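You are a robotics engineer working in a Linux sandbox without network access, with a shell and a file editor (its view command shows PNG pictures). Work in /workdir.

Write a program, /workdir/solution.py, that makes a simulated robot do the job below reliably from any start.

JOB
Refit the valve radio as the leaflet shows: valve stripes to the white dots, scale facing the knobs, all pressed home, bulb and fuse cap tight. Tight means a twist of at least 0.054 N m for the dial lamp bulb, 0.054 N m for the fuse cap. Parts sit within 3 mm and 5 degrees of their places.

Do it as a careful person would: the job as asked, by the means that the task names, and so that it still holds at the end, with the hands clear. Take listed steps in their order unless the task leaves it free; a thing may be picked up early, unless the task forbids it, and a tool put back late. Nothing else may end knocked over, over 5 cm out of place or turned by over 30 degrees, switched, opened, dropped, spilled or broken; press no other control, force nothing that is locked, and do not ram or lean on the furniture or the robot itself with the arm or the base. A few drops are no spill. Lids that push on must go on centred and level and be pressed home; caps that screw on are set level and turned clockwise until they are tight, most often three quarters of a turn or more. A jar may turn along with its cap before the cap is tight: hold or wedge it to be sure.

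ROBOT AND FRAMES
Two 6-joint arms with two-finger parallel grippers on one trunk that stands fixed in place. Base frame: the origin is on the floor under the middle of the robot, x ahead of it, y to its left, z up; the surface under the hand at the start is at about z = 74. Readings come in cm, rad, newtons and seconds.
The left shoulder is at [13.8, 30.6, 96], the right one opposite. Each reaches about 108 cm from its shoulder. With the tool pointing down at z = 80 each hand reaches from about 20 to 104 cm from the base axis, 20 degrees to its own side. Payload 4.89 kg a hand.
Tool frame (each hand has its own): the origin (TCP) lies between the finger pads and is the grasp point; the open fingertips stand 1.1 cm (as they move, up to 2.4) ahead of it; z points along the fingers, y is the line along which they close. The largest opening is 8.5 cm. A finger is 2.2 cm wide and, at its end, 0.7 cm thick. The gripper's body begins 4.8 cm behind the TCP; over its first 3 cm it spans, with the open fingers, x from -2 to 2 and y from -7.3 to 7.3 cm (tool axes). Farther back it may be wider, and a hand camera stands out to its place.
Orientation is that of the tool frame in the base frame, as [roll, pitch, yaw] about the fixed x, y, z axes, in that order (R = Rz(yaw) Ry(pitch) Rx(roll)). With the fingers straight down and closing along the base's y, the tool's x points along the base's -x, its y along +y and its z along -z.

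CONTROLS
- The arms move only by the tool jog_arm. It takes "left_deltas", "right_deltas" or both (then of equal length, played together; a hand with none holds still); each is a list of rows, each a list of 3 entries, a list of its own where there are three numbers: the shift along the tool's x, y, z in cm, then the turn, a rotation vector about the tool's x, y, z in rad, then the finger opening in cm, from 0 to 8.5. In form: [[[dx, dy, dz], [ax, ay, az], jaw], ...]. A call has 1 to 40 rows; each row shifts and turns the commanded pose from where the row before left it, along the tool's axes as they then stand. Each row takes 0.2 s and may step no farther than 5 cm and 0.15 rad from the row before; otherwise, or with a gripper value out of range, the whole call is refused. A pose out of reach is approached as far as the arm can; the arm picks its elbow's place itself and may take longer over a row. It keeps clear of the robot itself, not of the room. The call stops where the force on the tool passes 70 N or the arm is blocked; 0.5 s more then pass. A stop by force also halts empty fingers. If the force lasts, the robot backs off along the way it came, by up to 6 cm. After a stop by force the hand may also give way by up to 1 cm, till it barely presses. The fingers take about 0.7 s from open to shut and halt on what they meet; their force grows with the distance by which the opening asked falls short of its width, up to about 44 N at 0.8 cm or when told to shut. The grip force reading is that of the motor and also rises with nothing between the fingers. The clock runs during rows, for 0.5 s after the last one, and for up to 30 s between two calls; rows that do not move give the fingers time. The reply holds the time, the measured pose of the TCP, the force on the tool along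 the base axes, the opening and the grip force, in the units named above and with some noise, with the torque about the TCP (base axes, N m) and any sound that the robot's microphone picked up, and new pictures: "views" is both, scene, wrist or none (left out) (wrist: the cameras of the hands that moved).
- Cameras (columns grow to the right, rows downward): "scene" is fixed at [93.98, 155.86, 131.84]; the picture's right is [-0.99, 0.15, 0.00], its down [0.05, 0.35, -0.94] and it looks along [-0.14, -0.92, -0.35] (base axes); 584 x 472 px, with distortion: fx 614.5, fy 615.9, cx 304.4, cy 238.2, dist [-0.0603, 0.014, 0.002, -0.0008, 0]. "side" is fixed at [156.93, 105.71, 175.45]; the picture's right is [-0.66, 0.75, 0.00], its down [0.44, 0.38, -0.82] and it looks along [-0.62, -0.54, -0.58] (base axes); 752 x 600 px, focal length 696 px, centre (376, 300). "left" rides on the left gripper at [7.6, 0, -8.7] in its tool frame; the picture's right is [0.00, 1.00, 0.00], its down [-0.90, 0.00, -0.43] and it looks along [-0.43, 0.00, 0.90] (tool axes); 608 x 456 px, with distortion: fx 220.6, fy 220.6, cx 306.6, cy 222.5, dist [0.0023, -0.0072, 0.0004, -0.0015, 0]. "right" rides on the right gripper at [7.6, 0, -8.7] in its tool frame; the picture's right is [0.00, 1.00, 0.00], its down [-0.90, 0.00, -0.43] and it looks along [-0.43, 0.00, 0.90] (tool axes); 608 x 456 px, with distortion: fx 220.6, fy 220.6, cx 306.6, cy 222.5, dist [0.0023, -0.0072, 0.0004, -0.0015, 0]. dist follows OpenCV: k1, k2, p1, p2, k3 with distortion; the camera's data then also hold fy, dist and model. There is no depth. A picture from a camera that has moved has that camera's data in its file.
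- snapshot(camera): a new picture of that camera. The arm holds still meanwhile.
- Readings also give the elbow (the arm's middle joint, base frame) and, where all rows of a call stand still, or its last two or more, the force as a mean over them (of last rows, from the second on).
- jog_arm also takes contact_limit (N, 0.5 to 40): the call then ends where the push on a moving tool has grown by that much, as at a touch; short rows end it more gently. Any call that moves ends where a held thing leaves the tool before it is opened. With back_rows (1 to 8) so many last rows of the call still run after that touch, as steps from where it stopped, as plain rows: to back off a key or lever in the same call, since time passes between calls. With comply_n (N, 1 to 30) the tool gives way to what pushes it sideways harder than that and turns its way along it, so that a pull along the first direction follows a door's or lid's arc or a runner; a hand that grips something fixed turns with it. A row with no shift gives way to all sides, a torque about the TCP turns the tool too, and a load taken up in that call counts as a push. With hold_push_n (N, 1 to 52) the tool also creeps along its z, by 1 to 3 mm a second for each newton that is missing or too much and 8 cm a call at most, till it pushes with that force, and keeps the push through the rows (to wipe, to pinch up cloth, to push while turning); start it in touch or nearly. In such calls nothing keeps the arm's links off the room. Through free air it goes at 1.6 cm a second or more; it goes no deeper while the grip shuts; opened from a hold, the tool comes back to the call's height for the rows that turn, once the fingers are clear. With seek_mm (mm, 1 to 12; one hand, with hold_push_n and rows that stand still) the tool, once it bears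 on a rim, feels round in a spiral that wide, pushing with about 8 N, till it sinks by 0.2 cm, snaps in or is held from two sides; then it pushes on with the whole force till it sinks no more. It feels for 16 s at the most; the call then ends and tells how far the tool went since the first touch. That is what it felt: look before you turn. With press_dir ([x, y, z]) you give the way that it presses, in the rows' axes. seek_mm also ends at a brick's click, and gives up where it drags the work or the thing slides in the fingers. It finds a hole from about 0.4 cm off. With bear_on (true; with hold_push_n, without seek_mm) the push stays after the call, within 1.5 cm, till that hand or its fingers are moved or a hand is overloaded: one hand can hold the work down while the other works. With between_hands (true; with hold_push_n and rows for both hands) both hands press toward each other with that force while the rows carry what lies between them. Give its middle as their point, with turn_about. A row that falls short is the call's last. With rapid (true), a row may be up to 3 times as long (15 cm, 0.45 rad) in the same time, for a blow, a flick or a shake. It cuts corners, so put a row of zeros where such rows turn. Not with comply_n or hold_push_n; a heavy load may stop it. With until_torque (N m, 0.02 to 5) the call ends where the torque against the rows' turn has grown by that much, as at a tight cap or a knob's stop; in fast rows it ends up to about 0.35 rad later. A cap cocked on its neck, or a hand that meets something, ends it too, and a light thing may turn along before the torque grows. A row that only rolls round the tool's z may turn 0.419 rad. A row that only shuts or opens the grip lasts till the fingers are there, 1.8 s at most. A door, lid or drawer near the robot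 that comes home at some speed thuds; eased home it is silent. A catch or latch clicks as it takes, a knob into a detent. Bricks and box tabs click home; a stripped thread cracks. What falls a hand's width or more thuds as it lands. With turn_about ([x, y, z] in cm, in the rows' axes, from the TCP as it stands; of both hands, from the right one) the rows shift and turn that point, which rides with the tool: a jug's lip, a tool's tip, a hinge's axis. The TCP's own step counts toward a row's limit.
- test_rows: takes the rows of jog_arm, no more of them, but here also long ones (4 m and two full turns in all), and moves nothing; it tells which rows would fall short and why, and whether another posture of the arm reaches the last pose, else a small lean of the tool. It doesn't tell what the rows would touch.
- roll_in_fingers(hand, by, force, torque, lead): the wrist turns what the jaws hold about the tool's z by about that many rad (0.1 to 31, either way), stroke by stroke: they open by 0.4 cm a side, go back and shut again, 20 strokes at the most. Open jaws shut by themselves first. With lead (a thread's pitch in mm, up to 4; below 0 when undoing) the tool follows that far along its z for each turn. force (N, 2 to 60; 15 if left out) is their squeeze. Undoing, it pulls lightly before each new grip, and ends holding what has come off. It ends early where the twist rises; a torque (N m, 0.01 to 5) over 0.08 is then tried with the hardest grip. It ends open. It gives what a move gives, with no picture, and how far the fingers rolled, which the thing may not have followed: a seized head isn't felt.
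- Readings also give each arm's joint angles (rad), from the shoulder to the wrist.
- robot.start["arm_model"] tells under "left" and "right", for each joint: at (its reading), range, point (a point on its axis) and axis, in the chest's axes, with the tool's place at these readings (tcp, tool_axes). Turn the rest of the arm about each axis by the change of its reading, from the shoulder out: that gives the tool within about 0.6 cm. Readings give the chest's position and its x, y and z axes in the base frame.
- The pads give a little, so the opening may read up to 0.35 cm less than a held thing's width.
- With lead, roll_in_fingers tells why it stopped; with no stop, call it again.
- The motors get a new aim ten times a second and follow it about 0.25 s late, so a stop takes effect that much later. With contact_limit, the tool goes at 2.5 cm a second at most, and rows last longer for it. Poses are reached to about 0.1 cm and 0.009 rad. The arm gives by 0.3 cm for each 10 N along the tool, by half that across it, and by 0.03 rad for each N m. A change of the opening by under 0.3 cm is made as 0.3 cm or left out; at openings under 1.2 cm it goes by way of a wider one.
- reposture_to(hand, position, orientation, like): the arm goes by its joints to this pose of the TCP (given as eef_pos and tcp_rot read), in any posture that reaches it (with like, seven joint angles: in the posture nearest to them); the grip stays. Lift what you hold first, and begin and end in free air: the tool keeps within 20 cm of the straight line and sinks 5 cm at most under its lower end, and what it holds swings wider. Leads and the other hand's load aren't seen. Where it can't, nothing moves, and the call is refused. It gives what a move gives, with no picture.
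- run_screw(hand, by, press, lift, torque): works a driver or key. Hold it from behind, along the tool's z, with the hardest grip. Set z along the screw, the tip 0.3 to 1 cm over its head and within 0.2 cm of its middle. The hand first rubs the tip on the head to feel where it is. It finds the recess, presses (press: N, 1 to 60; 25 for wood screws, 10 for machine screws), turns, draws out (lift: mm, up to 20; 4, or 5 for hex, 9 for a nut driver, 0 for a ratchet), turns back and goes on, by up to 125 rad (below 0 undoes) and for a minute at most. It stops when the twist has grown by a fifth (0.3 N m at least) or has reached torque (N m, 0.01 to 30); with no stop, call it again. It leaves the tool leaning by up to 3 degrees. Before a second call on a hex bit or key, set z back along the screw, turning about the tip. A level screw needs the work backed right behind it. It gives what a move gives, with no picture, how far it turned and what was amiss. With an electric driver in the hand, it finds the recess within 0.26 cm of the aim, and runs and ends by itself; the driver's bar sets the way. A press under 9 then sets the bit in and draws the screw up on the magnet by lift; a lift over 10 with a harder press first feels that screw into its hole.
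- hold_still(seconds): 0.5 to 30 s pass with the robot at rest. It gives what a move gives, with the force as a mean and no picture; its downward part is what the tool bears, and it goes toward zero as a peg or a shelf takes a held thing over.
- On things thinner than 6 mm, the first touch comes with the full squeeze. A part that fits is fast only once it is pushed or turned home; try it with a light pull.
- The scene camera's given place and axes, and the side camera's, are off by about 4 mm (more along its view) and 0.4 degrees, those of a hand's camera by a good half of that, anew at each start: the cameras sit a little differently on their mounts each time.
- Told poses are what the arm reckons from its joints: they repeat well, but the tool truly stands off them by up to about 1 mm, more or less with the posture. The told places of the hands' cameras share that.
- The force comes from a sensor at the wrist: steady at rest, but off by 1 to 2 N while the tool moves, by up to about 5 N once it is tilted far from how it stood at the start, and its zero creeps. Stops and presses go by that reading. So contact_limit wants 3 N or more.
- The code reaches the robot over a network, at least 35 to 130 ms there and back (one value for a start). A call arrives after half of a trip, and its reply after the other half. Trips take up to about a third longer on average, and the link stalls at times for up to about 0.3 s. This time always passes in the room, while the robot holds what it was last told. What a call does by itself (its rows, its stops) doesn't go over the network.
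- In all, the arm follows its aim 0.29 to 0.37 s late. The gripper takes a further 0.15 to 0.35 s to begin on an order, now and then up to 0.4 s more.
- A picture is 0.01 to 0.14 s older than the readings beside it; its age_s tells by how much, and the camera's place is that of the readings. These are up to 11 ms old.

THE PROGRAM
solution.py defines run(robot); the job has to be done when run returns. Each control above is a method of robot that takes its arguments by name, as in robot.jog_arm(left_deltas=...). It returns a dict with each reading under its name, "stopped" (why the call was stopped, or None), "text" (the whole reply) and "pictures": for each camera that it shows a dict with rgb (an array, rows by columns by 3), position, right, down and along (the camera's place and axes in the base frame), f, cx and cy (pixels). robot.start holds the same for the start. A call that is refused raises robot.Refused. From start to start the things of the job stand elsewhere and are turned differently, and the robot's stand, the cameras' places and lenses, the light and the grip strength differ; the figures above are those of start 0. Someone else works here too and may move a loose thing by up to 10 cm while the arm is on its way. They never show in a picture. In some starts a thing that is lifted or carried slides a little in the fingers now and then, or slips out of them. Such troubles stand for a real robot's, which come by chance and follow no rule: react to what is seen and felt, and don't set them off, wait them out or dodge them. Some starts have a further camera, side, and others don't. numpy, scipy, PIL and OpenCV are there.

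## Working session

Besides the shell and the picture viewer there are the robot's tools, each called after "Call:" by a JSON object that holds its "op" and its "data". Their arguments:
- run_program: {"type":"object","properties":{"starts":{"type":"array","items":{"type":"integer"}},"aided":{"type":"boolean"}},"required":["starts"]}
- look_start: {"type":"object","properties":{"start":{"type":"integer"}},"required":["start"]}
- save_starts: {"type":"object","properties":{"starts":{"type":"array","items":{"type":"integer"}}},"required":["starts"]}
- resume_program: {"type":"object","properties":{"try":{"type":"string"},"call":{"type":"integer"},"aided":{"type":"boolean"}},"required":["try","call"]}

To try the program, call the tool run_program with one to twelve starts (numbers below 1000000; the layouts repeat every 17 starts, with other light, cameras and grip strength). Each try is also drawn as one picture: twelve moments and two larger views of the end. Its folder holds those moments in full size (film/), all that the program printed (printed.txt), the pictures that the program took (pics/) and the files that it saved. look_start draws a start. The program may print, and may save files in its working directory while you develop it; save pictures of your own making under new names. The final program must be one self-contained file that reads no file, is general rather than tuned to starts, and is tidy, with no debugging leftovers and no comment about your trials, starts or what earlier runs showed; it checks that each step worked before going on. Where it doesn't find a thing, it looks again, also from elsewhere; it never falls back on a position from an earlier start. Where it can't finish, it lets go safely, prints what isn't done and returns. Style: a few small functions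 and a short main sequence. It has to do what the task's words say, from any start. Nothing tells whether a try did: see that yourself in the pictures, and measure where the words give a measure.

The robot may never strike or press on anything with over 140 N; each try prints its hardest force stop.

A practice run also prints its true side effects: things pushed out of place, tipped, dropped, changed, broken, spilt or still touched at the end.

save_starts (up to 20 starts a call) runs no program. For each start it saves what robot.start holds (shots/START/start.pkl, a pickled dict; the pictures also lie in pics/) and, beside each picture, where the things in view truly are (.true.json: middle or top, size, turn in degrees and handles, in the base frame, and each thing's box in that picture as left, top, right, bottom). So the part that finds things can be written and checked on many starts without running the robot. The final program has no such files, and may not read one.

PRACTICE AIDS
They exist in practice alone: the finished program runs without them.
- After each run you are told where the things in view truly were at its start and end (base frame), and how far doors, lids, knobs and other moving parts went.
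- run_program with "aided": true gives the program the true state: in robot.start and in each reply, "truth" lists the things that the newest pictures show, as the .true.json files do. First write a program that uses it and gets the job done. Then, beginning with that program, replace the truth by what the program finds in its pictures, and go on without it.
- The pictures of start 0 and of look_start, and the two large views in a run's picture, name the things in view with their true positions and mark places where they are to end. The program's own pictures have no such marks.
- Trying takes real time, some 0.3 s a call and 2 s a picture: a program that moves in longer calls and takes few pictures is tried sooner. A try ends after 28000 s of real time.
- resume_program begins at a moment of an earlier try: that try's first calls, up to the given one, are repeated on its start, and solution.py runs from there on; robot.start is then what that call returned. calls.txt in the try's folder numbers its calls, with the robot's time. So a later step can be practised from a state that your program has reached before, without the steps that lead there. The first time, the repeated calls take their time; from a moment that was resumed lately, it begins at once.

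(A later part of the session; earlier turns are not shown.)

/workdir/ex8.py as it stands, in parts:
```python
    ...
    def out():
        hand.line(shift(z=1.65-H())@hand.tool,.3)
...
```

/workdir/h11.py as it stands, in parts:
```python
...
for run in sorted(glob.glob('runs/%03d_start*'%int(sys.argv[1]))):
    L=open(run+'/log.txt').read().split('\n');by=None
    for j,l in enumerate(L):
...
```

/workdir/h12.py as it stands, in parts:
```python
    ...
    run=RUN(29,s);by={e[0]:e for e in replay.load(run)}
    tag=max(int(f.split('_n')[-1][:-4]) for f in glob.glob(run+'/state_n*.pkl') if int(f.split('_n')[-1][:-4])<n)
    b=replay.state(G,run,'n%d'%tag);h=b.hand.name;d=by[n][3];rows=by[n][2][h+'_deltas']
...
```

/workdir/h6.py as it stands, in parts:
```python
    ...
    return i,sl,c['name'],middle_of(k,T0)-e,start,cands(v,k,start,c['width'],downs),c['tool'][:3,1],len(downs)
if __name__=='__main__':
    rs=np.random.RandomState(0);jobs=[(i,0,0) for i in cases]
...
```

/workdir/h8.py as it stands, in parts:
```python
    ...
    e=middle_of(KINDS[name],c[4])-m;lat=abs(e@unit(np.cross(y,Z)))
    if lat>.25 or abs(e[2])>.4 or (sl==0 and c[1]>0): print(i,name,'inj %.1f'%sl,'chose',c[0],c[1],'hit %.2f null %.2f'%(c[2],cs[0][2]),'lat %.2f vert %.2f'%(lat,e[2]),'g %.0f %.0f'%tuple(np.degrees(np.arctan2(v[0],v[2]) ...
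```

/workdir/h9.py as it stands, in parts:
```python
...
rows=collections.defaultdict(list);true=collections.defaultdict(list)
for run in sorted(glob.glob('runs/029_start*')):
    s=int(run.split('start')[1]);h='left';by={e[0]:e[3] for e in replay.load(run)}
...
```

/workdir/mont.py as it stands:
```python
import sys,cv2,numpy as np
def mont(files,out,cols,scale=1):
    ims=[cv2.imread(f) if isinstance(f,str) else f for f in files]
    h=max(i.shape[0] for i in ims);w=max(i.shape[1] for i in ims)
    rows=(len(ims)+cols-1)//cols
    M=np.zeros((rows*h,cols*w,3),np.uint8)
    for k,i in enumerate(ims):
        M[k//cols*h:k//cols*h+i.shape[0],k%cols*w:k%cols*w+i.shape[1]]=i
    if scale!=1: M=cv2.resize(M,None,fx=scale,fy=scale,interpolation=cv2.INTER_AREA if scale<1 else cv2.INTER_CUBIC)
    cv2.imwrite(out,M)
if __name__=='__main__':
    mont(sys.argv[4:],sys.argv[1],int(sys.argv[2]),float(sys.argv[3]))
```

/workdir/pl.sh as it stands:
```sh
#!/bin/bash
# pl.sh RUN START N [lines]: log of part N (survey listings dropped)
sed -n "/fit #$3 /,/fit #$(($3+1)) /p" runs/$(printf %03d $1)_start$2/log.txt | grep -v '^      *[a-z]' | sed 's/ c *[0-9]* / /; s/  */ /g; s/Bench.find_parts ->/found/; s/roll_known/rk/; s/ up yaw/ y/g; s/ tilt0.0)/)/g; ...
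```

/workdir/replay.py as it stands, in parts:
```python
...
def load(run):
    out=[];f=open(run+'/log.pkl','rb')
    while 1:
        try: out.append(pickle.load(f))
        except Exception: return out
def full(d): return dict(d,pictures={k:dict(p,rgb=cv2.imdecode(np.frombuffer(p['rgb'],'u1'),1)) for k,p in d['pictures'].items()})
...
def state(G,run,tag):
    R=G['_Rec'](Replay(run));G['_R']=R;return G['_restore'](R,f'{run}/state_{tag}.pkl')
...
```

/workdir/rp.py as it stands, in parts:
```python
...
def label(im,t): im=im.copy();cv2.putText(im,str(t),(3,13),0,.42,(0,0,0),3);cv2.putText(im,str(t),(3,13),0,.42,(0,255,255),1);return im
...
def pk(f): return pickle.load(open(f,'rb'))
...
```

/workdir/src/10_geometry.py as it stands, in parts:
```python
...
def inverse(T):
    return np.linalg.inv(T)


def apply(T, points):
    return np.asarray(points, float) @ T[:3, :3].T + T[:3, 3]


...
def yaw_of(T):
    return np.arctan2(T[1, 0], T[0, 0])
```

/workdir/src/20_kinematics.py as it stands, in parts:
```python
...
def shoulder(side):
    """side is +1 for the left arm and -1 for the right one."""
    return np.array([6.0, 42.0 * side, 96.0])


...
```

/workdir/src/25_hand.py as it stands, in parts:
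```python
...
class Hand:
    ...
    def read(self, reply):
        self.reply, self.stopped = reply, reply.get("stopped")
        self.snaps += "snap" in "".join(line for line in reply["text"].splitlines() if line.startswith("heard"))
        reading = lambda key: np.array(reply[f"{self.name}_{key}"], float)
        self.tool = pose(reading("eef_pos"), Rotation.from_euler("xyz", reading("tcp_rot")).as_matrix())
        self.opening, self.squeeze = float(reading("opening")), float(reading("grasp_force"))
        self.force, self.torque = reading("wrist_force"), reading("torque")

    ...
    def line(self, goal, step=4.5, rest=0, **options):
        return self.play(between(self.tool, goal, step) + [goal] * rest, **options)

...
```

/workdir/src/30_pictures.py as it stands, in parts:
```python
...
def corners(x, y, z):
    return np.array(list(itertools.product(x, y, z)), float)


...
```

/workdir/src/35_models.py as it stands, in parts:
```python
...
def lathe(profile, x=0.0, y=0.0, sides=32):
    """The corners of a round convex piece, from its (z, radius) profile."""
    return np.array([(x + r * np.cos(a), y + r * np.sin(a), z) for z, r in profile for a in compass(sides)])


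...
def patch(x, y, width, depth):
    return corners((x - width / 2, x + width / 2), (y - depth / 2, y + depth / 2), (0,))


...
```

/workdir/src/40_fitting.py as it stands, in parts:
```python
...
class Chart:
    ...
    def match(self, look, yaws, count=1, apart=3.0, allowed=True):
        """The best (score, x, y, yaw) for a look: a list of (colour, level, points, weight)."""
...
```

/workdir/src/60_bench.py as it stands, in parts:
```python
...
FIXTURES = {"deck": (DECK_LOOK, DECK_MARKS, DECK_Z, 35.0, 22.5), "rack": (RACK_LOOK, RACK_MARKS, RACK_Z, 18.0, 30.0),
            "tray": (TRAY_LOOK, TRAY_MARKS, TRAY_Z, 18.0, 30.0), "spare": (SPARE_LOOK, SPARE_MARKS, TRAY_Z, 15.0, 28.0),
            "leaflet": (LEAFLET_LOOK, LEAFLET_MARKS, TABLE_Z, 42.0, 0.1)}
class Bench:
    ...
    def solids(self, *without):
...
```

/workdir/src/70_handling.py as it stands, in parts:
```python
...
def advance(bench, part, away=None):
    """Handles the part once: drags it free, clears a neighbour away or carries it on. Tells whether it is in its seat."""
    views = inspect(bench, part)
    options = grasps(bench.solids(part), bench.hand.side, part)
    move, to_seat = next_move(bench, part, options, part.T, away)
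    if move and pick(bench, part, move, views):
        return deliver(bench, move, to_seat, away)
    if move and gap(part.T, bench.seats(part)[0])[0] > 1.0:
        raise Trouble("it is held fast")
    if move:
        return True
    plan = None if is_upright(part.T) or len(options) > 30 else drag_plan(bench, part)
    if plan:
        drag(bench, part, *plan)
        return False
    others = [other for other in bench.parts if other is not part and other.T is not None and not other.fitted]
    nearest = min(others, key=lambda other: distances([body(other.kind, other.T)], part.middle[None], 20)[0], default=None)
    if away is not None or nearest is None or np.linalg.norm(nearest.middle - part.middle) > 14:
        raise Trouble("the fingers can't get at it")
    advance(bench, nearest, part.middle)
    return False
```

```bash
cd /workdir && cat > top.py <<'E'
from rp import *
def top(b,part,title,R=22,S=9,extra=()):
    c=part.middle if hasattr(part,'middle') else part;im=np.full((2*R*S,2*R*S,3),90,'u1')
    px=lambda p:np.round(np.stack([(c[1]-p[...,1]+R)*S,(c[0]-p[...,0]+R)*S],-1)).astype(np.int32)
    for T,half,r in sorted(b.solids(),key=lambda s:s[0][2,3]+s[1][2]):
        pts=apply(T,corners(*[(-h,h) for h in half])) if not r or r<half[0]-.01 else apply(T,lathe([(-half[2],r),(half[2],r)]))
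        z=pts[:,2].max();col=(int(np.clip(120+(z-76)*12,0,255)),160,int(np.clip(220-(z-76)*12,0,255)))
        h=cv2.convexHull(px(pts));cv2.fillPoly(im,[h],col);cv2.polylines(im,[h],1,(0,0,0))
    for p in b.parts:
        if p.T is not None and not p.fitted:
            cv2.line(im,tuple(px(p.middle).tolist()),tuple(px(p.T[:3,3]).tolist()),(0,0,255) if p is part else (0,0,0),2);cv2.putText(im,p.name[:4],tuple(px(p.middle).tolist()),0,.4,(255,255,255))
    if b.rim is not None: cv2.polylines(im,[px(b.rim[:,0])],1,(0,255,0))
    for r in (92,106): cv2.circle(im,tuple(px(shoulder(b.hand.side)).tolist()),r*S,(255,255,0))
    for pts in extra:
        for u in px(pts): cv2.circle(im,tuple(u.tolist()),1,(0,255,255),-1)
    return label(im,title)
if __name__=='__main__':
    import re
    ims=[]
    for run in sorted(glob.glob('runs/029_start*')+glob.glob('runs/030_start*')):
        L=open(run+'/log.txt').read().split('\n');seen=set()
        for j,l in enumerate(L):
            if 'fit #' in l: i=int(l.split('fit #')[1].split()[0])
            if "can't get at" in l and i not in seen:
                seen.add(i);n=int(l.split()[0])
                tag=max(t for t in (int(f.split('_n')[-1][:-4]) for f in glob.glob(run+'/state_n*.pkl')) if t<=n)
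                b=replay.state(G,run,'n%d'%tag);p=b.parts[i]
                print(run,tag,i,p.name,P(p.T),L[j-1][:100])
                if p.T is not None: ims.append(top(b,p,f'{run[-2:]} {tag} {p.name}'))
    while len(ims)%4: ims.append(ims[0]*0)
    cv2.imwrite('v/a.png',np.vstack([np.hstack(ims[k:k+4]) for k in range(0,len(ims),4)]))
E
grep -h "get at" runs/029*/printed.txt | sort | uniq -c; grep -c "get at" runs/029*/log.txt; python top.py
```

```text
      2 amplifier: the fingers can't get at it
      3 detector: the fingers can't get at it
      6 mixer: the fingers can't get at it
runs/029_start34/log.txt:0
runs/029_start35/log.txt:0
runs/029_start36/log.txt:0
runs/029_start37/log.txt:0
runs/029_start38/log.txt:0
runs/029_start42/log.txt:0
runs/029_start43/log.txt:0
runs/029_start45/log.txt:0
runs/029_start46/log.txt:0
runs/029_start47/log.txt:0
runs/029_start48/log.txt:0
runs/029_start49/log.txt:0Traceback (most recent call last):
  File "/workdir/top.py", line 31, in <module>
    cv2.imwrite('v/a.png',np.vstack([np.hstack(ims[k:k+4]) for k in range(0,len(ims),4)]))
                          ~~~~~~~~~^^^^^^^^^^^^^^^^^^^^^^^^^^^^^^^^^^^^^^^^^^^^^^^^^^^^^^
    return _nx.concatenate(arrs, 0, dtype=dtype, casting=casting)
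           ~~~~~~~~~~~~~~~^^^^^^^^^^^^^^^^^^^^^^^^^^^^^^^^^^^^^^^
ValueError: need at least one array to concatenate
```

```bash
cd /workdir && sed -i "s/if \"can't get at\" in l and i not in seen/if 'drag_plan -> None' in l and i not in seen/" top.py && python top.py
```

```text
runs/029_start34 250 3 coil can (106.61 53.65 75.48 ax137 el0)  250  406s c 50   next_move -> 0 options; None seat=True
runs/029_start35 1589 8 rectifier (109.27 53.80 75.49 ax-102 el0) 1589 2322s c167   next_move -> 0 options; None seat=True
runs/029_start42 1594 9 mixer (104.57 55.16 75.49 ax128 el-2) 1594 2264s c114   next_move -> 0 options; None seat=True
runs/029_start45 1494 10 amplifier (89.72 72.71 75.49 ax-41 el-2) 1494 2305s c137   next_move -> 0 options; None seat=True
runs/029_start47 457 6 detector (109.24 49.57 75.49 ax-138 el-2)  457  856s c 56   next_move -> 0 options; None seat=True
runs/029_start47 610 9 mixer (113.04 52.07 75.49 ax-109 el-2)  610 1082s c 68   next_move -> 0 options; None seat=True
runs/030_start65 57 7 output (98.91 60.82 75.47 ax-44 el0)   57  114s c 64   next_move -> 0 options; None seat=True
```

View /workdir/v/a.png

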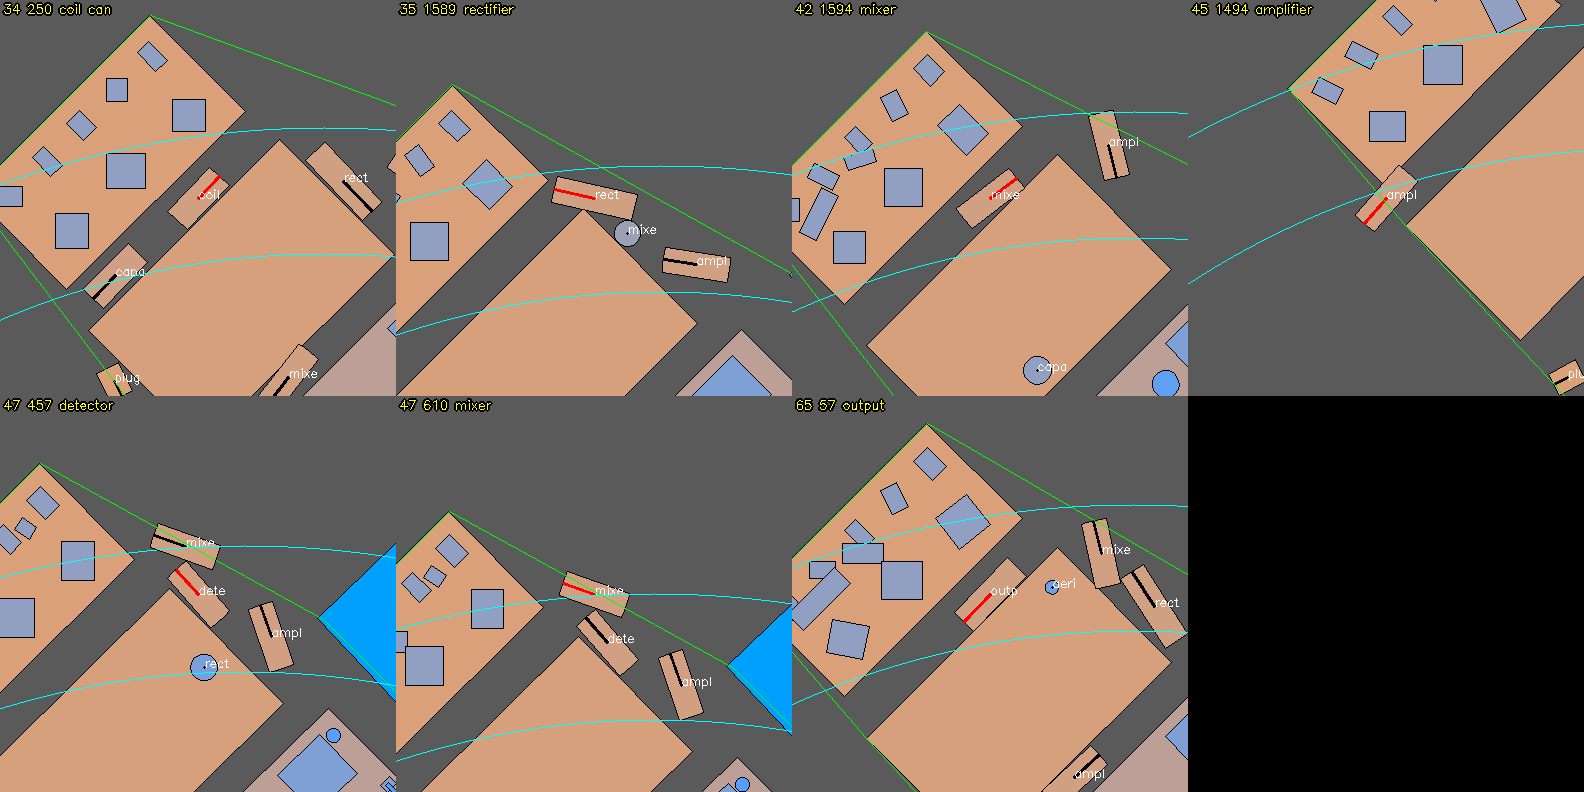

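```bash
cd /workdir && cat fake.py fk.sh; ls shots | tr '\n' ' '; python - <<'E'
import pickle,glob,json
f=sorted(glob.glob('/workdir/shots/*/'))[0];print(f,glob.glob(f+'pics/*'))
for g in glob.glob(f+'pics/*true.json'): 
    d=json.load(open(g));print(g,len(d));
print(json.dumps(d)[:900])
E
```

```text
"kinematic dry run of the planning on the stored scenes"
from rp import *
import traceback
class Replay:
    class Refused(Exception): pass
    def __init__(s,side):
        s.T=aimed((60,40*side,116),-Z,-X);s.side=side;s.nm='left' if side>0 else 'right';s.jaw=8.5;s.t=0;s.bench=None;s.start=s.rep()
    def rep(s,stop=None):
        n=s.nm;return {'time':s.t,'stopped':stop,n+'_eef_pos':s.T[:3,3],n+'_tcp_rot':Rotation.from_matrix(s.T[:3,:3]).as_euler('xyz'),n+'_opening':s.jaw,n+'_grasp_force':0,n+'_wrist_force':np.zeros(3),n+'_torque':np.zeros(3),'pictures':{},'text':''}
    def jog_arm(s,**k):
        rows=k[s.nm+'_deltas'];assert 1<=len(rows)<=40
        for d,a,j in rows:
            assert np.linalg.norm(d)<=5 and np.linalg.norm(a)<=.15,(d,a)
            s.T=s.T@pose(d,Rotation.from_rotvec(a).as_matrix())
            if not backward(s.side,s.T[None])[1][0]: print('UNREACHABLE ROW',s.T[:3,3])
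            s.jaw=j if j>=s.width else s.width
            if j>=s.width: s.width=0
        s.t+=.2*len(rows)+.6
        return s.rep()
    width=0
    def hold_still(s,seconds): s.t+=seconds;return s.rep()
def go(s,quiet=True):
    d=pk(f'v/scene{s}.pkl');side=1 if d['deck'][1,3]>0 else -1
    F=Replay(side);R=G['_Rec'](F);G['_R']=R;hand=Hand(R,F.nm);b=Bench(hand);F.bench=b
    b.frames=dict(deck=d['deck'],rack=d['rack'],tray=d['tray'],spare=d['spare'],leaflet=d['leaf']);b.bystanders=[post(d['spare'],2.5,y,1.9,6) for y in(-9.2,0,9.2)]
    left=list(d['parts']);used=set()
    for p in b.parts:
        k=[i for i,q in enumerate(left) if q[0]==p.name]
        if k: p.T=left.pop(k[0])[1]
        else:
            for i,T in enumerate(b.stands(p)):
                if (p.name,i) not in used: used.add((p.name,i));p.T=T;break
    feet = [apply(T, patch(0, 0, *FIXTURES[name][3:])) for name, T in b.frames.items()]
    b.rim = cv2.convexHull(np.float32(np.vstack(feet + [part.middle for part in b.parts if part.T is not None])[:, :2]))
    ev=[];log=[]
    if quiet: G['_log']=lambda *a:(log.append(a),ev.append('!'+str(a[2])[:30]) if a[0]=='!!' else 0)
    def inspect(bench,part):
        look_at(bench,part.middle,Z*18)
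        if part.kind.square or not part.kind.symmetry or is_upright(part.T)==(part.kind.symmetry==1): part.roll_known=True
        return []
    def ease_down(hand,home,*a): hand.line(shift(z=home-hand.tool[2,3])@hand.tool);return 0,np.zeros(3)
    def measure_load(bench):
        if bench.load.name=='capacitor' and shows_pins(bench.grasp): bench.load.roll_known=True
    def drag(bench,part,tool,stroke,result):
        hand.jaw=0;travel(bench,shift(z=3)@tool);hand.line(shift(*stroke)@hand.tool);part.T,part.roll_known=shift(*result)@part.T,False;ev.append('drag%.0f'%np.linalg.norm(result))
    def pick(bench,part,grasp,views):
        ev.append('%s%.0f'%(part.name[:3] if part is not cur else '',np.degrees(np.arccos(np.clip(-grasp.hold[2,2],-1,1)))))
        F.width=0;hand.jaw=grasp.width+2*grasp.slack;travel(bench,backed_off(part.T@grasp.hold,HOVER));hand.line(part.T@grasp.hold);F.width=grasp.width;hand.grip(grasp.width-1.2)
        bench.load,bench.grasp,part.T=part,replace(grasp,width=hand.opening),None;hand.line(shift(z=HOVER)@hand.tool);return True
    def screw(bench,part):
        for stroke in (2.6,2.0,1.5,1.1,0.7,0):
            if from_above(bench,part,part.kind.grip[1]-.9,part.kind.widths[0]+1,np.arange(-.1,stroke+.6,.15)) is not None: break
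        ev.append('s%.1f'%stroke)
    def press(bench,part):
        if all(from_above(bench,part,part.kind.height,0.,tilt=t) is None for t in(0,.15,.3)): ev.append('nopress')
    Hand.look=lambda s:None;Bench.track=lambda s,v:None
    G.update(inspect=inspect,ease_down=ease_down,measure_load=measure_load,drag=drag,pick=pick,screw_tight=screw,press_home=press,survey=lambda b:None)
    out=[];t0=time.process_time()
    for cur in b.parts:
        del ev[:]
        try: fit(b,cur)
        except Trouble as e: ev.append('FAIL');cur.T=b.seats(cur)[0];cur.fitted=True;b.load=None
        if ev!=['0']: out.append(cur.name[:3]+':'+','.join(ev[:6]+ev[6:][-1:]))
    print(s,*out,'t%.0f cpu%.0f'%(F.t,time.process_time()-t0),flush=True)
    return b
G['print']=lambda *a:None
if __name__=='__main__':
    for s in sys.argv[1:]:
        try: go(int(s.strip('v')),'v' not in s)
        except Exception: traceback.print_exc()
export OMP_NUM_THREADS=1; timeout 560 python fake.py 0 1 2 3 4 5 6 7 > v/o1.txt 2>&1 & 
timeout 560 python fake.py 8 9 10 11 12 13 14 15 16 > v/o2.txt 2>&1; wait; cat v/o1.txt v/o2.txt | sed 's/!the [a-z ]* could not[a-z ]*,//g'
0 1 10 11 12 13 14 15 16 2 3 4 5 6 7 8 9 /workdir/shots/0/ ['/workdir/shots/0/pics/000_scene.png', '/workdir/shots/0/pics/000_left.json', '/workdir/shots/0/pics/000_left.png', '/workdir/shots/0/pics/000_side.true.json', '/workdir/shots/0/pics/000_scene.json', '/workdir/shots/0/pics/000_scene.true.json', '/workdir/shots/0/pics/000_right.true.json', '/workdir/shots/0/pics/000_right.png', '/workdir/shots/0/pics/000_left.true.json', '/workdir/shots/0/pics/000_side.json', '/workdir/shots/0/pics/000_right.json', '/workdir/shots/0/pics/000_side.png']
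/workdir/shots/0/pics/000_side.true.json 2
/workdir/shots/0/pics/000_scene.true.json 2
/workdir/shots/0/pics/000_right.true.json 2
/workdir/shots/0/pics/000_left.true.json 2
{"time_s": 0.0, "things": [{"name": "radio chassis", "centre": [76.9, 24.9, 78.8], "size": [35.0, 22.5, 9.6], "yaw": -135.0, "tilt": 0, "foot_top_z": [74.0, 83.6], "box": [83, 234, 280, 389]}, {"name": "mains fuse", "centre": [48.6, 8.9, 76.4], "size": [0.6, 0.6, 3.2], "yaw": -129.0, "tilt": 0, "foot_top_z": [74.8, 78.0], "box": [47, 197, 62, 205]}, {"name": "tuning scale", "centre": [48.6, 1.0, 81.2], "size": [19.8, 0.4, 10.0], "yaw": 141.0, "tilt": 0, "foot_top_z": [76.2, 86.2], "box": [-29, 153, 28, 256]}, {"name": "rectifier valve", "centre": [106.0, 39.9, 75.5], "size": [3.0, 3.0, 9.1], "yaw": -136.0, "tilt": 90, "foot_top_z": [74.0, 77.0]}, {"name": "output valve", "centre": [71.3, 51.6, 75.5], "size": [3.0, 3.0, 8.5], "yaw": 35.0, "tilt": 90, "foot_top_z": [74.0, 77.0], "box": [292, 280, 320, 310]}, {"name": "detector valve", "centre": [61.1, 39.4, 75.4], "size": [2.9, 2.9, 7.3], 
```

```bash
cd /workdir && cat > g1.py <<'E'
from rp import *
import json,os
S={}
for f in glob.glob('shots/*/'):
    s=int(f.split('/')[1]);L={}
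    for g in glob.glob(f+'pics/*true.json'):
        for t in json.load(open(g))['things']: L[t['name'],tuple(t.get('centre',()))]=t
    S[s]=list(L.values())
for f in glob.glob('runs/*/log.pkl'):
    s=int(f.split('start')[1].split('/')[0].split('_')[0])
    if s in S: continue
    try: e=pickle.load(open(f,'rb'))
    except Exception: continue
    if e[3].get('truth') and e[3]['time']==0: S[s]=e[3]['truth']
pickle.dump(S,open('v/truths.pkl','wb'))
im=np.full((900,900,3),60,'u1');px=lambda p:tuple(np.round([450+p[0]*10,450-p[1]*10]).astype(int).tolist())
far=[]
for s,L in sorted(S.items()):
    d=pk(f'v/scene{s%17}.pkl');side=1 if d['deck'][1,3]>0 else -1;I=inverse(d['rack'])
    if s<17:
        for n,k in (('deck','deck'),('rack','rack'),('tray','tray'),('spare','spare')):
            cv2.polylines(im,[np.array([px(p) for p in apply(I@d[k],patch(0,0,*FIXTURES[n][3:]))[[0,1,3,2]]])],1,(120,120,120))
    for t in L:
        if t.get('tilt',0)>45:
            c=np.array(t['centre']);r=np.linalg.norm((c-shoulder(side))[:2]);far.append((round(r,1),s,t['name'][:5]))
            cv2.circle(im,px(apply(I,c)),3,(0,0,255) if r>104 else (0,200,255) if r>97 else (0,255,0),-1)
print(len(S),len(far),sorted(far)[::-1][:25]);cv2.imwrite('v/a.png',im)
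for s in range(17):
    d=pk(f'v/scene{s}.pkl');side=1 if d['deck'][1,3]>0 else -1;print(s,'%.0f %.0f'%(np.linalg.norm((d['rack'][:3,3]-shoulder(side))[:2]),np.degrees(yaw_of(d['deck']))),end='; ')
print(set(t['name'] for L in S.values() for t in L))
E
python g1.py
```

```text
54 426 [(np.float64(106.2), 33, 'ampli'), (np.float64(106.2), 16, 'ampli'), (np.float64(106.0), 64, 'mixer'), (np.float64(106.0), 47, 'mixer'), (np.float64(106.0), 30, 'mixer'), (np.float64(106.0), 13, 'mixer'), (np.float64(105.3), 66, 'smoot'), (np.float64(105.3), 49, 'smoot'), (np.float64(105.3), 32, 'smoot'), (np.float64(105.3), 15, 'smoot'), (np.float64(105.1), 22, 'volta'), (np.float64(105.1), 5, 'volta'), (np.float64(105.0), 45, 'recti'), (np.float64(105.0), 28, 'recti'), (np.float64(105.0), 11, 'recti'), (np.float64(104.9), 27, 'smoot'), (np.float64(104.9), 10, 'smoot'), (np.float64(104.8), 43, 'outpu'), (np.float64(104.8), 26, 'outpu'), (np.float64(104.8), 9, 'outpu'), (np.float64(104.4), 51, 'ampli'), (np.float64(104.4), 34, 'ampli'), (np.float64(104.4), 17, 'ampli'), (np.float64(104.4), 0, 'ampli'), (np.float64(103.7), 24, 'squar')]
0 88 -135; 1 85 -135; 2 85 -135; 3 90 -135; 4 85 38; 5 97 180; 6 85 -135; 7 86 135; 8 85 -135; 9 97 94; 10 88 -135; 11 88 -58; 12 85 -135; 13 85 -135; 14 85 -135; 15 86 -135; 16 85 -135; {'rectifier valve', 'mains fuse', 'mixer valve', 'tuning scale', 'smoothing capacitor', 'round screening can', 'output valve', 'detector valve', 'telescopic aerial', 'square coil can', 'control knob', 'amplifier valve', 'radio chassis', 'voltage plug'}
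```

View /workdir/v/a.png

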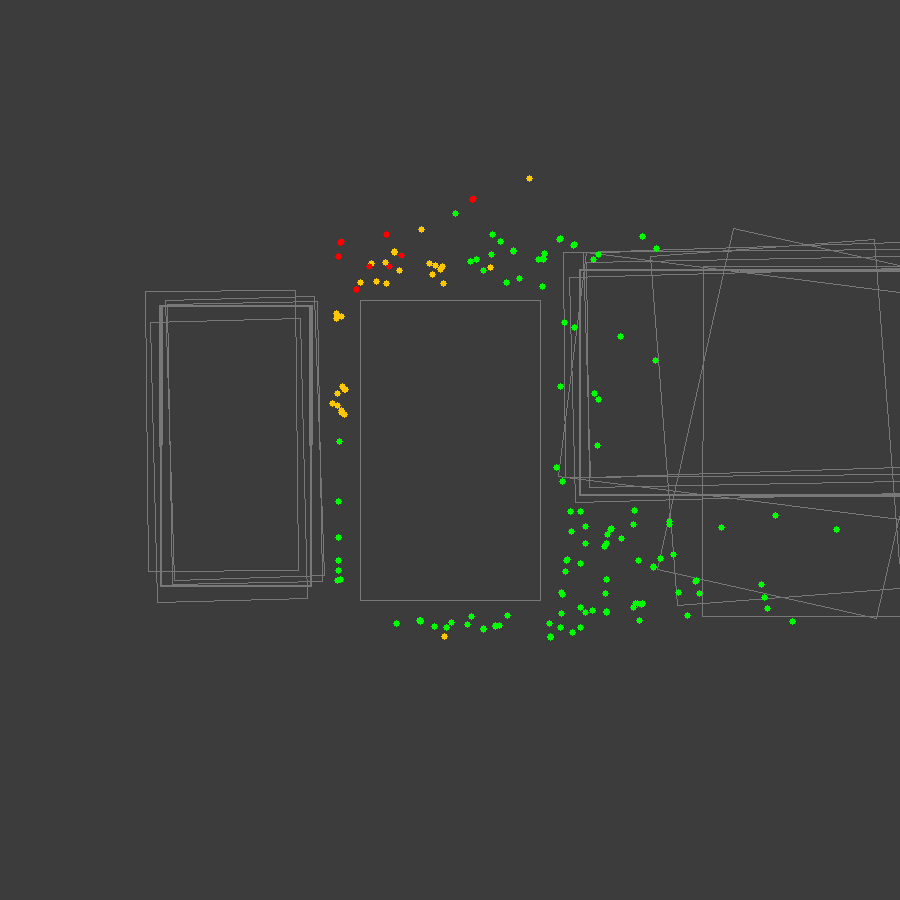

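```bash
cd /workdir && python - <<'E'
from rp import *
import re,collections
C=collections.Counter()
for run in glob.glob('runs/029*')+glob.glob('runs/030*'):
    for e in replay.load(run):
        for l in e[3].get('text','').split('\n'):
            if l.strip() and not re.match(r'(left_|right_|chest|time|(left|right) joints|picture|truth|the (left|right) tool went)',l): C[re.sub(r'-?[0-9.]+','N',l)[:260]]+=1
for l,n in C.most_common(32): print(n,l)
E
./pl.sh 029 47 6 60 | cut -c1-170 | tail -32
```

```text
2765 taken
552 stopped in row N (left hand): the force on the tool changed by as much as was asked; the commanded pose now lies on the row's line, as far along as the tool got
237 fingers rolled: N
237 strokes: N
150 heard: snap
45 stopped in row N (left hand): it sank and bears again, or is held from two sides; the commanded pose is now the measured one
31 stopped in row N (left hand): the torque grew by the amount asked; the commanded pose is now the measured one
22 stopped: the twist at the wrist rose to the torque asked for
12 right hand out of reach, approached as far as the arm can: row N (row N: the arm would meet the robot's body; short by N cm and N rad)
6 left hand out of reach, approached as far as the arm can: row N (row N: joint N at its end (N is at the shoulder); short by N cm and N rad)
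4 stopped in row N (right hand): the force on the tool changed by as much as was asked; the commanded pose now lies on the row's line, as far along as the tool got
2 heard: pop
2 stopped in row N (left hand): the held thing left the tool; the commanded pose is now the measured one
1 stopped: the jaws are shut, and hold nothing./pl.sh: line 3: printf: 029: invalid octal number
sed: can't read runs/002_start47/log.txt: No such file or directory
```

```bash
cd /workdir && W=150 ./pl.sh 29 47 6 200 | grep -v "travel\|find_parts\|^      " | tail -22; python - <<'E'
from rp import *
for run in glob.glob('runs/029*')+glob.glob('runs/030*'):
    for e in replay.load(run):
        t=e[3].get('text','')
        for l in t.split('\n'):
            if 'out of reach' in l: h=l.split()[0];print(run[-2:],e[0],l[60:],e[3][h+'_joint angles'])
E
```

```text
 453 849s fit #6 detector
 457 856s found detector (109.24 49.57 75.49 ax-138 el-2) r0.63 err[ 0.02 -0.15 -0.02] tyaw-57.0 ttilt92
 457 856s inspect -> (109.24 49.57 75.49 ax-138 el-2) rk False err[ 0.02 -0.15 -0.02] tyaw-57.0 ttilt92
 457 856s next_move -> 0 options; None seat=True
 457 856s drag_plan -> None
 463 865s found detector (109.18 49.60 75.49 ax-138 el-2) r0.62 err[-0.01 -0.15 -0.02] tyaw-57.0 ttilt92
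 463 865s inspect -> (109.18 49.60 75.49 ax-138 el-2) rk False err[-0.01 -0.15 -0.02] tyaw-57.0 ttilt92
 463 865s next_move -> 0 options; None seat=True
 463 865s drag_plan -> None
 469 873s found detector (109.19 49.62 75.49 ax-138 el-2) r0.61 err[ 0. -0.13 -0.02] tyaw-57.0 ttilt92
 469 873s inspect -> (109.19 49.62 75.49 ax-138 el-2) rk False err[ 0. -0.13 -0.02] tyaw-57.0 ttilt92
 469 873s next_move -> 0 options; None seat=True
 469 873s drag_plan -> None
 471 878s GAVE UP detector 
 471 878s fit #7 output
48 844 w 8 (row 8: joint 3 at its end (1 is at the shoulder); short by 0.5 cm and 0.0 rad) [-0.339, 1.609, 0.0, 0.021, 2.173, 1.045, -1.049]
48 845 w 1 (row 1: joint 3 at its end (1 is at the shoulder); short by 0.8 cm and 0.0 rad) [-0.34, 1.609, 0.0, 0.037, 2.194, 1.051, -1.042]
48 846 w 1 (row 1: joint 3 at its end (1 is at the shoulder); short by 0.8 cm and 0.0 rad) [-0.34, 1.616, 0.0, 0.03, 2.194, 1.051, -1.04]
48 847 w 1 (row 1: joint 3 at its end (1 is at the shoulder); short by 0.7 cm and 0.0 rad) [-0.34, 1.621, 0.0, 0.023, 2.192, 1.051, -1.04]
48 849 w 3 (row 3: joint 3 at its end (1 is at the shoulder); short by 0.4 cm and 0.0 rad) [-0.34, 1.578, 0.0, 0.103, 2.231, 1.056, -1.045]
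48 850 w 2 (row 2: joint 3 at its end (1 is at the shoulder); short by 0.9 cm and 0.0 rad) [-0.342, 1.548, 0.0, 0.101, 2.196, 1.049, -1.044]
43 551 ow 6 (row 6: the arm would meet the robot's body; short by 0.4 cm and 0.0 rad) [-0.979, 0.929, 0.0, 2.531, 4.173, 0.674, 2.405]
43 552 ow 1 (row 1: the arm would meet the robot's body; short by 2.3 cm and 0.0 rad) [-0.979, 0.929, 0.0, 2.531, 4.173, 0.674, 2.405]
43 553 ow 1 (row 1: the arm would meet the robot's body; short by 2.3 cm and 0.0 rad) [-0.979, 0.929, 0.0, 2.531, 4.173, 0.674, 2.405]
43 554 ow 1 (row 1: the arm would meet the robot's body; short by 2.3 cm and 0.0 rad) [-0.979, 0.929, 0.0, 2.531, 4.173, 0.674, 2.405]
43 569 ow 5 (row 5: the arm would meet the robot's body; short by 0.4 cm and 0.0 rad) [-0.981, 0.93, 0.0, 2.527, 4.168, 0.672, 2.41]
43 570 ow 1 (row 1: the arm would meet the robot's body; short by 2.2 cm and 0.0 rad) [-0.981, 0.93, 0.0, 2.527, 4.168, 0.672, 2.41]
43 571 ow 1 (row 1: the arm would meet the robot's body; short by 2.2 cm and 0.0 rad) [-0.981, 0.93, 0.0, 2.527, 4.168, 0.672, 2.41]
43 572 ow 1 (row 1: the arm would meet the robot's body; short by 2.2 cm and 0.0 rad) [-0.981, 0.93, 0.0, 2.527, 4.168, 0.672, 2.41]
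43 587 ow 6 (row 6: the arm would meet the robot's body; short by 0.4 cm and 0.0 rad) [-0.984, 0.934, 0.0, 2.527, 4.166, 0.663, 2.396]
43 588 ow 1 (row 1: the arm would meet the robot's body; short by 2.1 cm and 0.0 rad) [-0.984, 0.934, 0.0, 2.527, 4.166, 0.663, 2.396]
43 589 ow 1 (row 1: the arm would meet the robot's body; short by 2.1 cm and 0.0 rad) [-0.984, 0.934, 0.0, 2.527, 4.166, 0.663, 2.396]
43 590 ow 1 (row 1: the arm would meet the robot's body; short by 2.1 cm and 0.0 rad) [-0.984, 0.934, 0.0, 2.527, 4.166, 0.663, 2.396]
```

```bash
cd /workdir && python - <<'E'
from rp import *
for run in sorted(glob.glob('runs/030*')+glob.glob('runs/029*')):
    L=list(replay.load(run));z=None;out=[]
    for i,(n,name,kw,d) in enumerate(L):
        h='right' if 'right_deltas' in kw else 'left'
        if name=='hold_still': z=d['left_wrist_force'][2]
        if kw.get('hold_push_n') in(13,) : out.append('%.1f/%.1f'%(z,d[h+'_wrist_force'][2]))
        if kw.get('hold_push_n')==4: out.append('drag %.1f>%.1f>%.1f'%(L[i-2][3][h+'_wrist_force'][2],L[i-1][3][h+'_wrist_force'][2],d[h+'_wrist_force'][2]))
    if out: print(run,*out[:9])
E
```

```text
runs/029_start34 drag -0.8>0.3>4.8 drag -1.3>-0.6>3.4 drag -0.3>0.0>2.9 drag -2.1>-1.1>3.3 drag 0.4>1.0>4.0 drag 0.3>0.8>4.1 drag 0.2>0.0>4.0
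runs/029_start35 drag -0.9>-0.7>4.0 drag -2.2>-1.4>3.5 drag -1.8>-1.1>1.6 drag -1.9>-1.1>3.1
runs/029_start36 drag 0.9>1.4>4.2 drag 0.1>0.9>3.6
runs/029_start38 drag 0.8>0.6>3.4 drag 0.1>0.5>3.2 drag 1.0>1.7>2.5 drag 0.0>1.6>3.1 drag 0.5>2.0>4.1
runs/029_start43 drag 0.4>1.6>3.2
runs/029_start45 drag 0.6>1.2>3.8 drag -0.5>0.8>3.9 drag -0.1>1.4>4.0
runs/029_start46 drag 1.5>2.2>3.8
runs/029_start47 drag 1.0>2.1>3.4 drag 1.8>2.1>1.5 drag 1.6>2.4>5.0
runs/029_start48 drag 0.4>0.8>4.0 drag 1.4>1.4>3.1 drag 1.0>2.2>5.1 drag 1.1>1.4>4.0 drag 0.6>1.5>4.5 drag 1.3>1.8>1.0 drag 1.1>2.1>3.8 drag 0.7>1.1>4.6 drag 0.8>0.8>2.3
runs/029_start49 drag 3.4>4.0>5.4
runs/030_start51 -0.1/11.7 -0.1/12.4 -0.1/12.3 -0.1/12.3 -0.1/12.9 -0.1/12.2 -0.1/13.9 -0.1/12.4
runs/030_start52 -1.1/13.8 -1.1/13.8 -1.1/12.2 -1.1/12.7 -1.1/12.4 -1.1/13.5 -1.1/12.1 -1.1/12.4
runs/030_start53 -0.5/12.7 -0.5/11.8 -0.5/12.7 -0.5/12.3 -0.5/12.1 -0.5/12.5 -0.5/13.7 -0.5/12.2
runs/030_start59 0.2/12.7 0.2/12.3 0.2/11.8 0.2/11.9 0.2/12.8 0.2/12.5 0.2/13.0 0.2/13.4
runs/030_start63 -0.8/12.9 -0.8/11.5 -0.8/12.9 -0.8/12.6 -0.8/11.1 -0.8/13.6 -0.8/12.6 -0.8/12.6
runs/030_start64 -0.3/11.8 -0.3/12.1 -0.3/12.7 -0.3/12.4 -0.3/12.7 -0.3/13.9 -0.3/12.4 -0.3/12.9
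runs/030_start66 -3.0/9.5
```

```bash
cd /workdir && cat ed.py && python - <<'E'
from rp import *
S=pk('v/truths.pkl')
print([(s,[round((t['yaw']-np.degrees(yaw_of(pk(f'v/scene{s}.pkl')['tray'])))%360) for t in S[s] if 'scale' in t['name']][:1]) for s in range(17)])
E
cat src/30_pictures.py | sed -n 1,60p
```

```text
def sub(f,a,b,n=1):
    import glob
    f=glob.glob(f'/workdir/src/{f}*')[0] if f[0].isdigit() else f
    s=open(f).read();assert s.count(a)>=1,(f,a);assert n==0 or s.count(a)==n,(f,a,s.count(a));open(f,'w').write(s.replace(a,b))
def fn(f,name,new):
    "replace a top-level def (or a method if name starts with '.')"
    import glob,re
    f=glob.glob(f'/workdir/src/{f}*')[0];s=open(f).read()
    if name[0]=='.': m=re.search(r'^    def %s\(.*?(?=^    (def |@)|^\S|\Z)'%name[1:],s,re.S|re.M);tail='\n\n' if re.match(r'    \S',s[m.end():]) else '\n\n\n'
    else: m=re.search(r'^def %s\(.*?(?=^(def |@|class |# ---|[A-Z_]+ = )|\Z)'%name,s,re.S|re.M);tail='\n\n\n'
    open(f,'w').write(s[:m.start()]+(new.strip('\n')+tail if new else '')+s[m.end():])
[(0, [270]), (1, [270]), (2, [270]), (3, [270]), (4, [269]), (5, [270]), (6, [270]), (7, [270]), (8, [270]), (9, [270]), (10, [270]), (11, [270]), (12, [269]), (13, [270]), (14, [270]), (15, [270]), (16, [270])]
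# ---------------------------------------------------------------- pictures

CAMERA = pose((7.6, 0, -8.7), [[0, -0.902, -0.431], [1, 0, 0], [0, -0.431, 0.902]])


def fingertip(opening):
    """How far the fingertips stand ahead of the TCP."""
    return np.sqrt(5.75 ** 2 - (opening / 2 - 0.57) ** 2) - 3.3


def corners(x, y, z):
    return np.array(list(itertools.product(x, y, z)), float)


def gripper_pieces(opening):
    """The gripper as convex pieces in the tool frame, slightly too large."""
    y, tip = opening / 2, fingertip(opening)
    pad = np.r_[corners((-1.2, 1.2), (y - 0.1, y + 0.95), (tip - 3.9, tip + 0.1)), corners((-1.0, 1.0), (y + 1.6,), (tip - 0.8, tip - 3.9))]
    link = np.r_[corners((-1.5, 1.5), (y, y + 1.5), (tip - 3.3,)), corners((-1.5, 1.5), (y + 3.4,), (tip - 4.6,)),
                 corners((-2.1, 2.1), (y - 0.2,), (tip - 4.0,)), corners((-2.1, 2.1), (0.5, 7.2), (-7.5, -9.0))]
    palm = corners((-3.3, 3.3), (-3.5, 3.5), (-6.0, -9.0))
    return [pad, link, pad * [1, -1, 1], link * [1, -1, 1], palm]


class View:
    """A picture freed of distortion. The hand that took it lends its mount correction and white balance."""

    def __init__(self, picture, hand, tool, opening):
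        self.hand, self.tool, self.opening = hand, tool, opening
        self.told = pose(picture["position"], np.c_[picture["right"], picture["down"], picture["along"]])
        self.focal = np.array([picture["f"], picture.get("fy", picture["f"])])
        self.centre = np.array([picture["cx"], picture["cy"]])
        K = np.array([[self.focal[0], 0, self.centre[0]], [0, self.focal[1], self.centre[1]], [0, 0, 1]])
        raw = np.asarray(picture["rgb"], np.float32)
        maps = cv2.initUndistortRectifyMap(K, np.asarray(picture.get("dist", np.zeros(5)), float), None, K,
                                           raw.shape[1::-1], cv2.CV_32FC1)
        self.rgb = cv2.remap(raw, *maps, cv2.INTER_CUBIC, borderMode=cv2.BORDER_REPLICATE)
        self.rgb = cv2.GaussianBlur(self.rgb, (0, 0), 0.55).clip(0, 255)
        self.hidden = np.ones(raw.shape[:2], np.uint8)
        self.hidden[4:-4, 4:-4] = 0
        for piece in gripper_pieces(opening):
            fill(self.hidden, self.project(apply(tool, piece)), 1)

    @property
    def camera(self):
        return self.told @ self.hand.mount

    def project(self, points):
        camera = self.camera
        local = (points - camera[:3, 3]) @ camera[:3, :3]
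        return local[..., :2] / np.maximum(local[..., 2:], 0.3) * self.focal + self.centre

    def on_level(self, pixels, z):
        """Where the rays of these pixels meet the level z."""
        camera = self.camera
        rays = np.c_[(np.asarray(pixels) - self.centre) / self.focal, np.ones(len(pixels))] @ camera[:3, :3].T
        return camera[:3, 3] + rays * ((z - camera[2, 3]) / np.minimum(rays[:, 2:], -1e-3))

    def shows(self, pixels):
        return sample(self.hidden, pixels, outside=1) == 0
```

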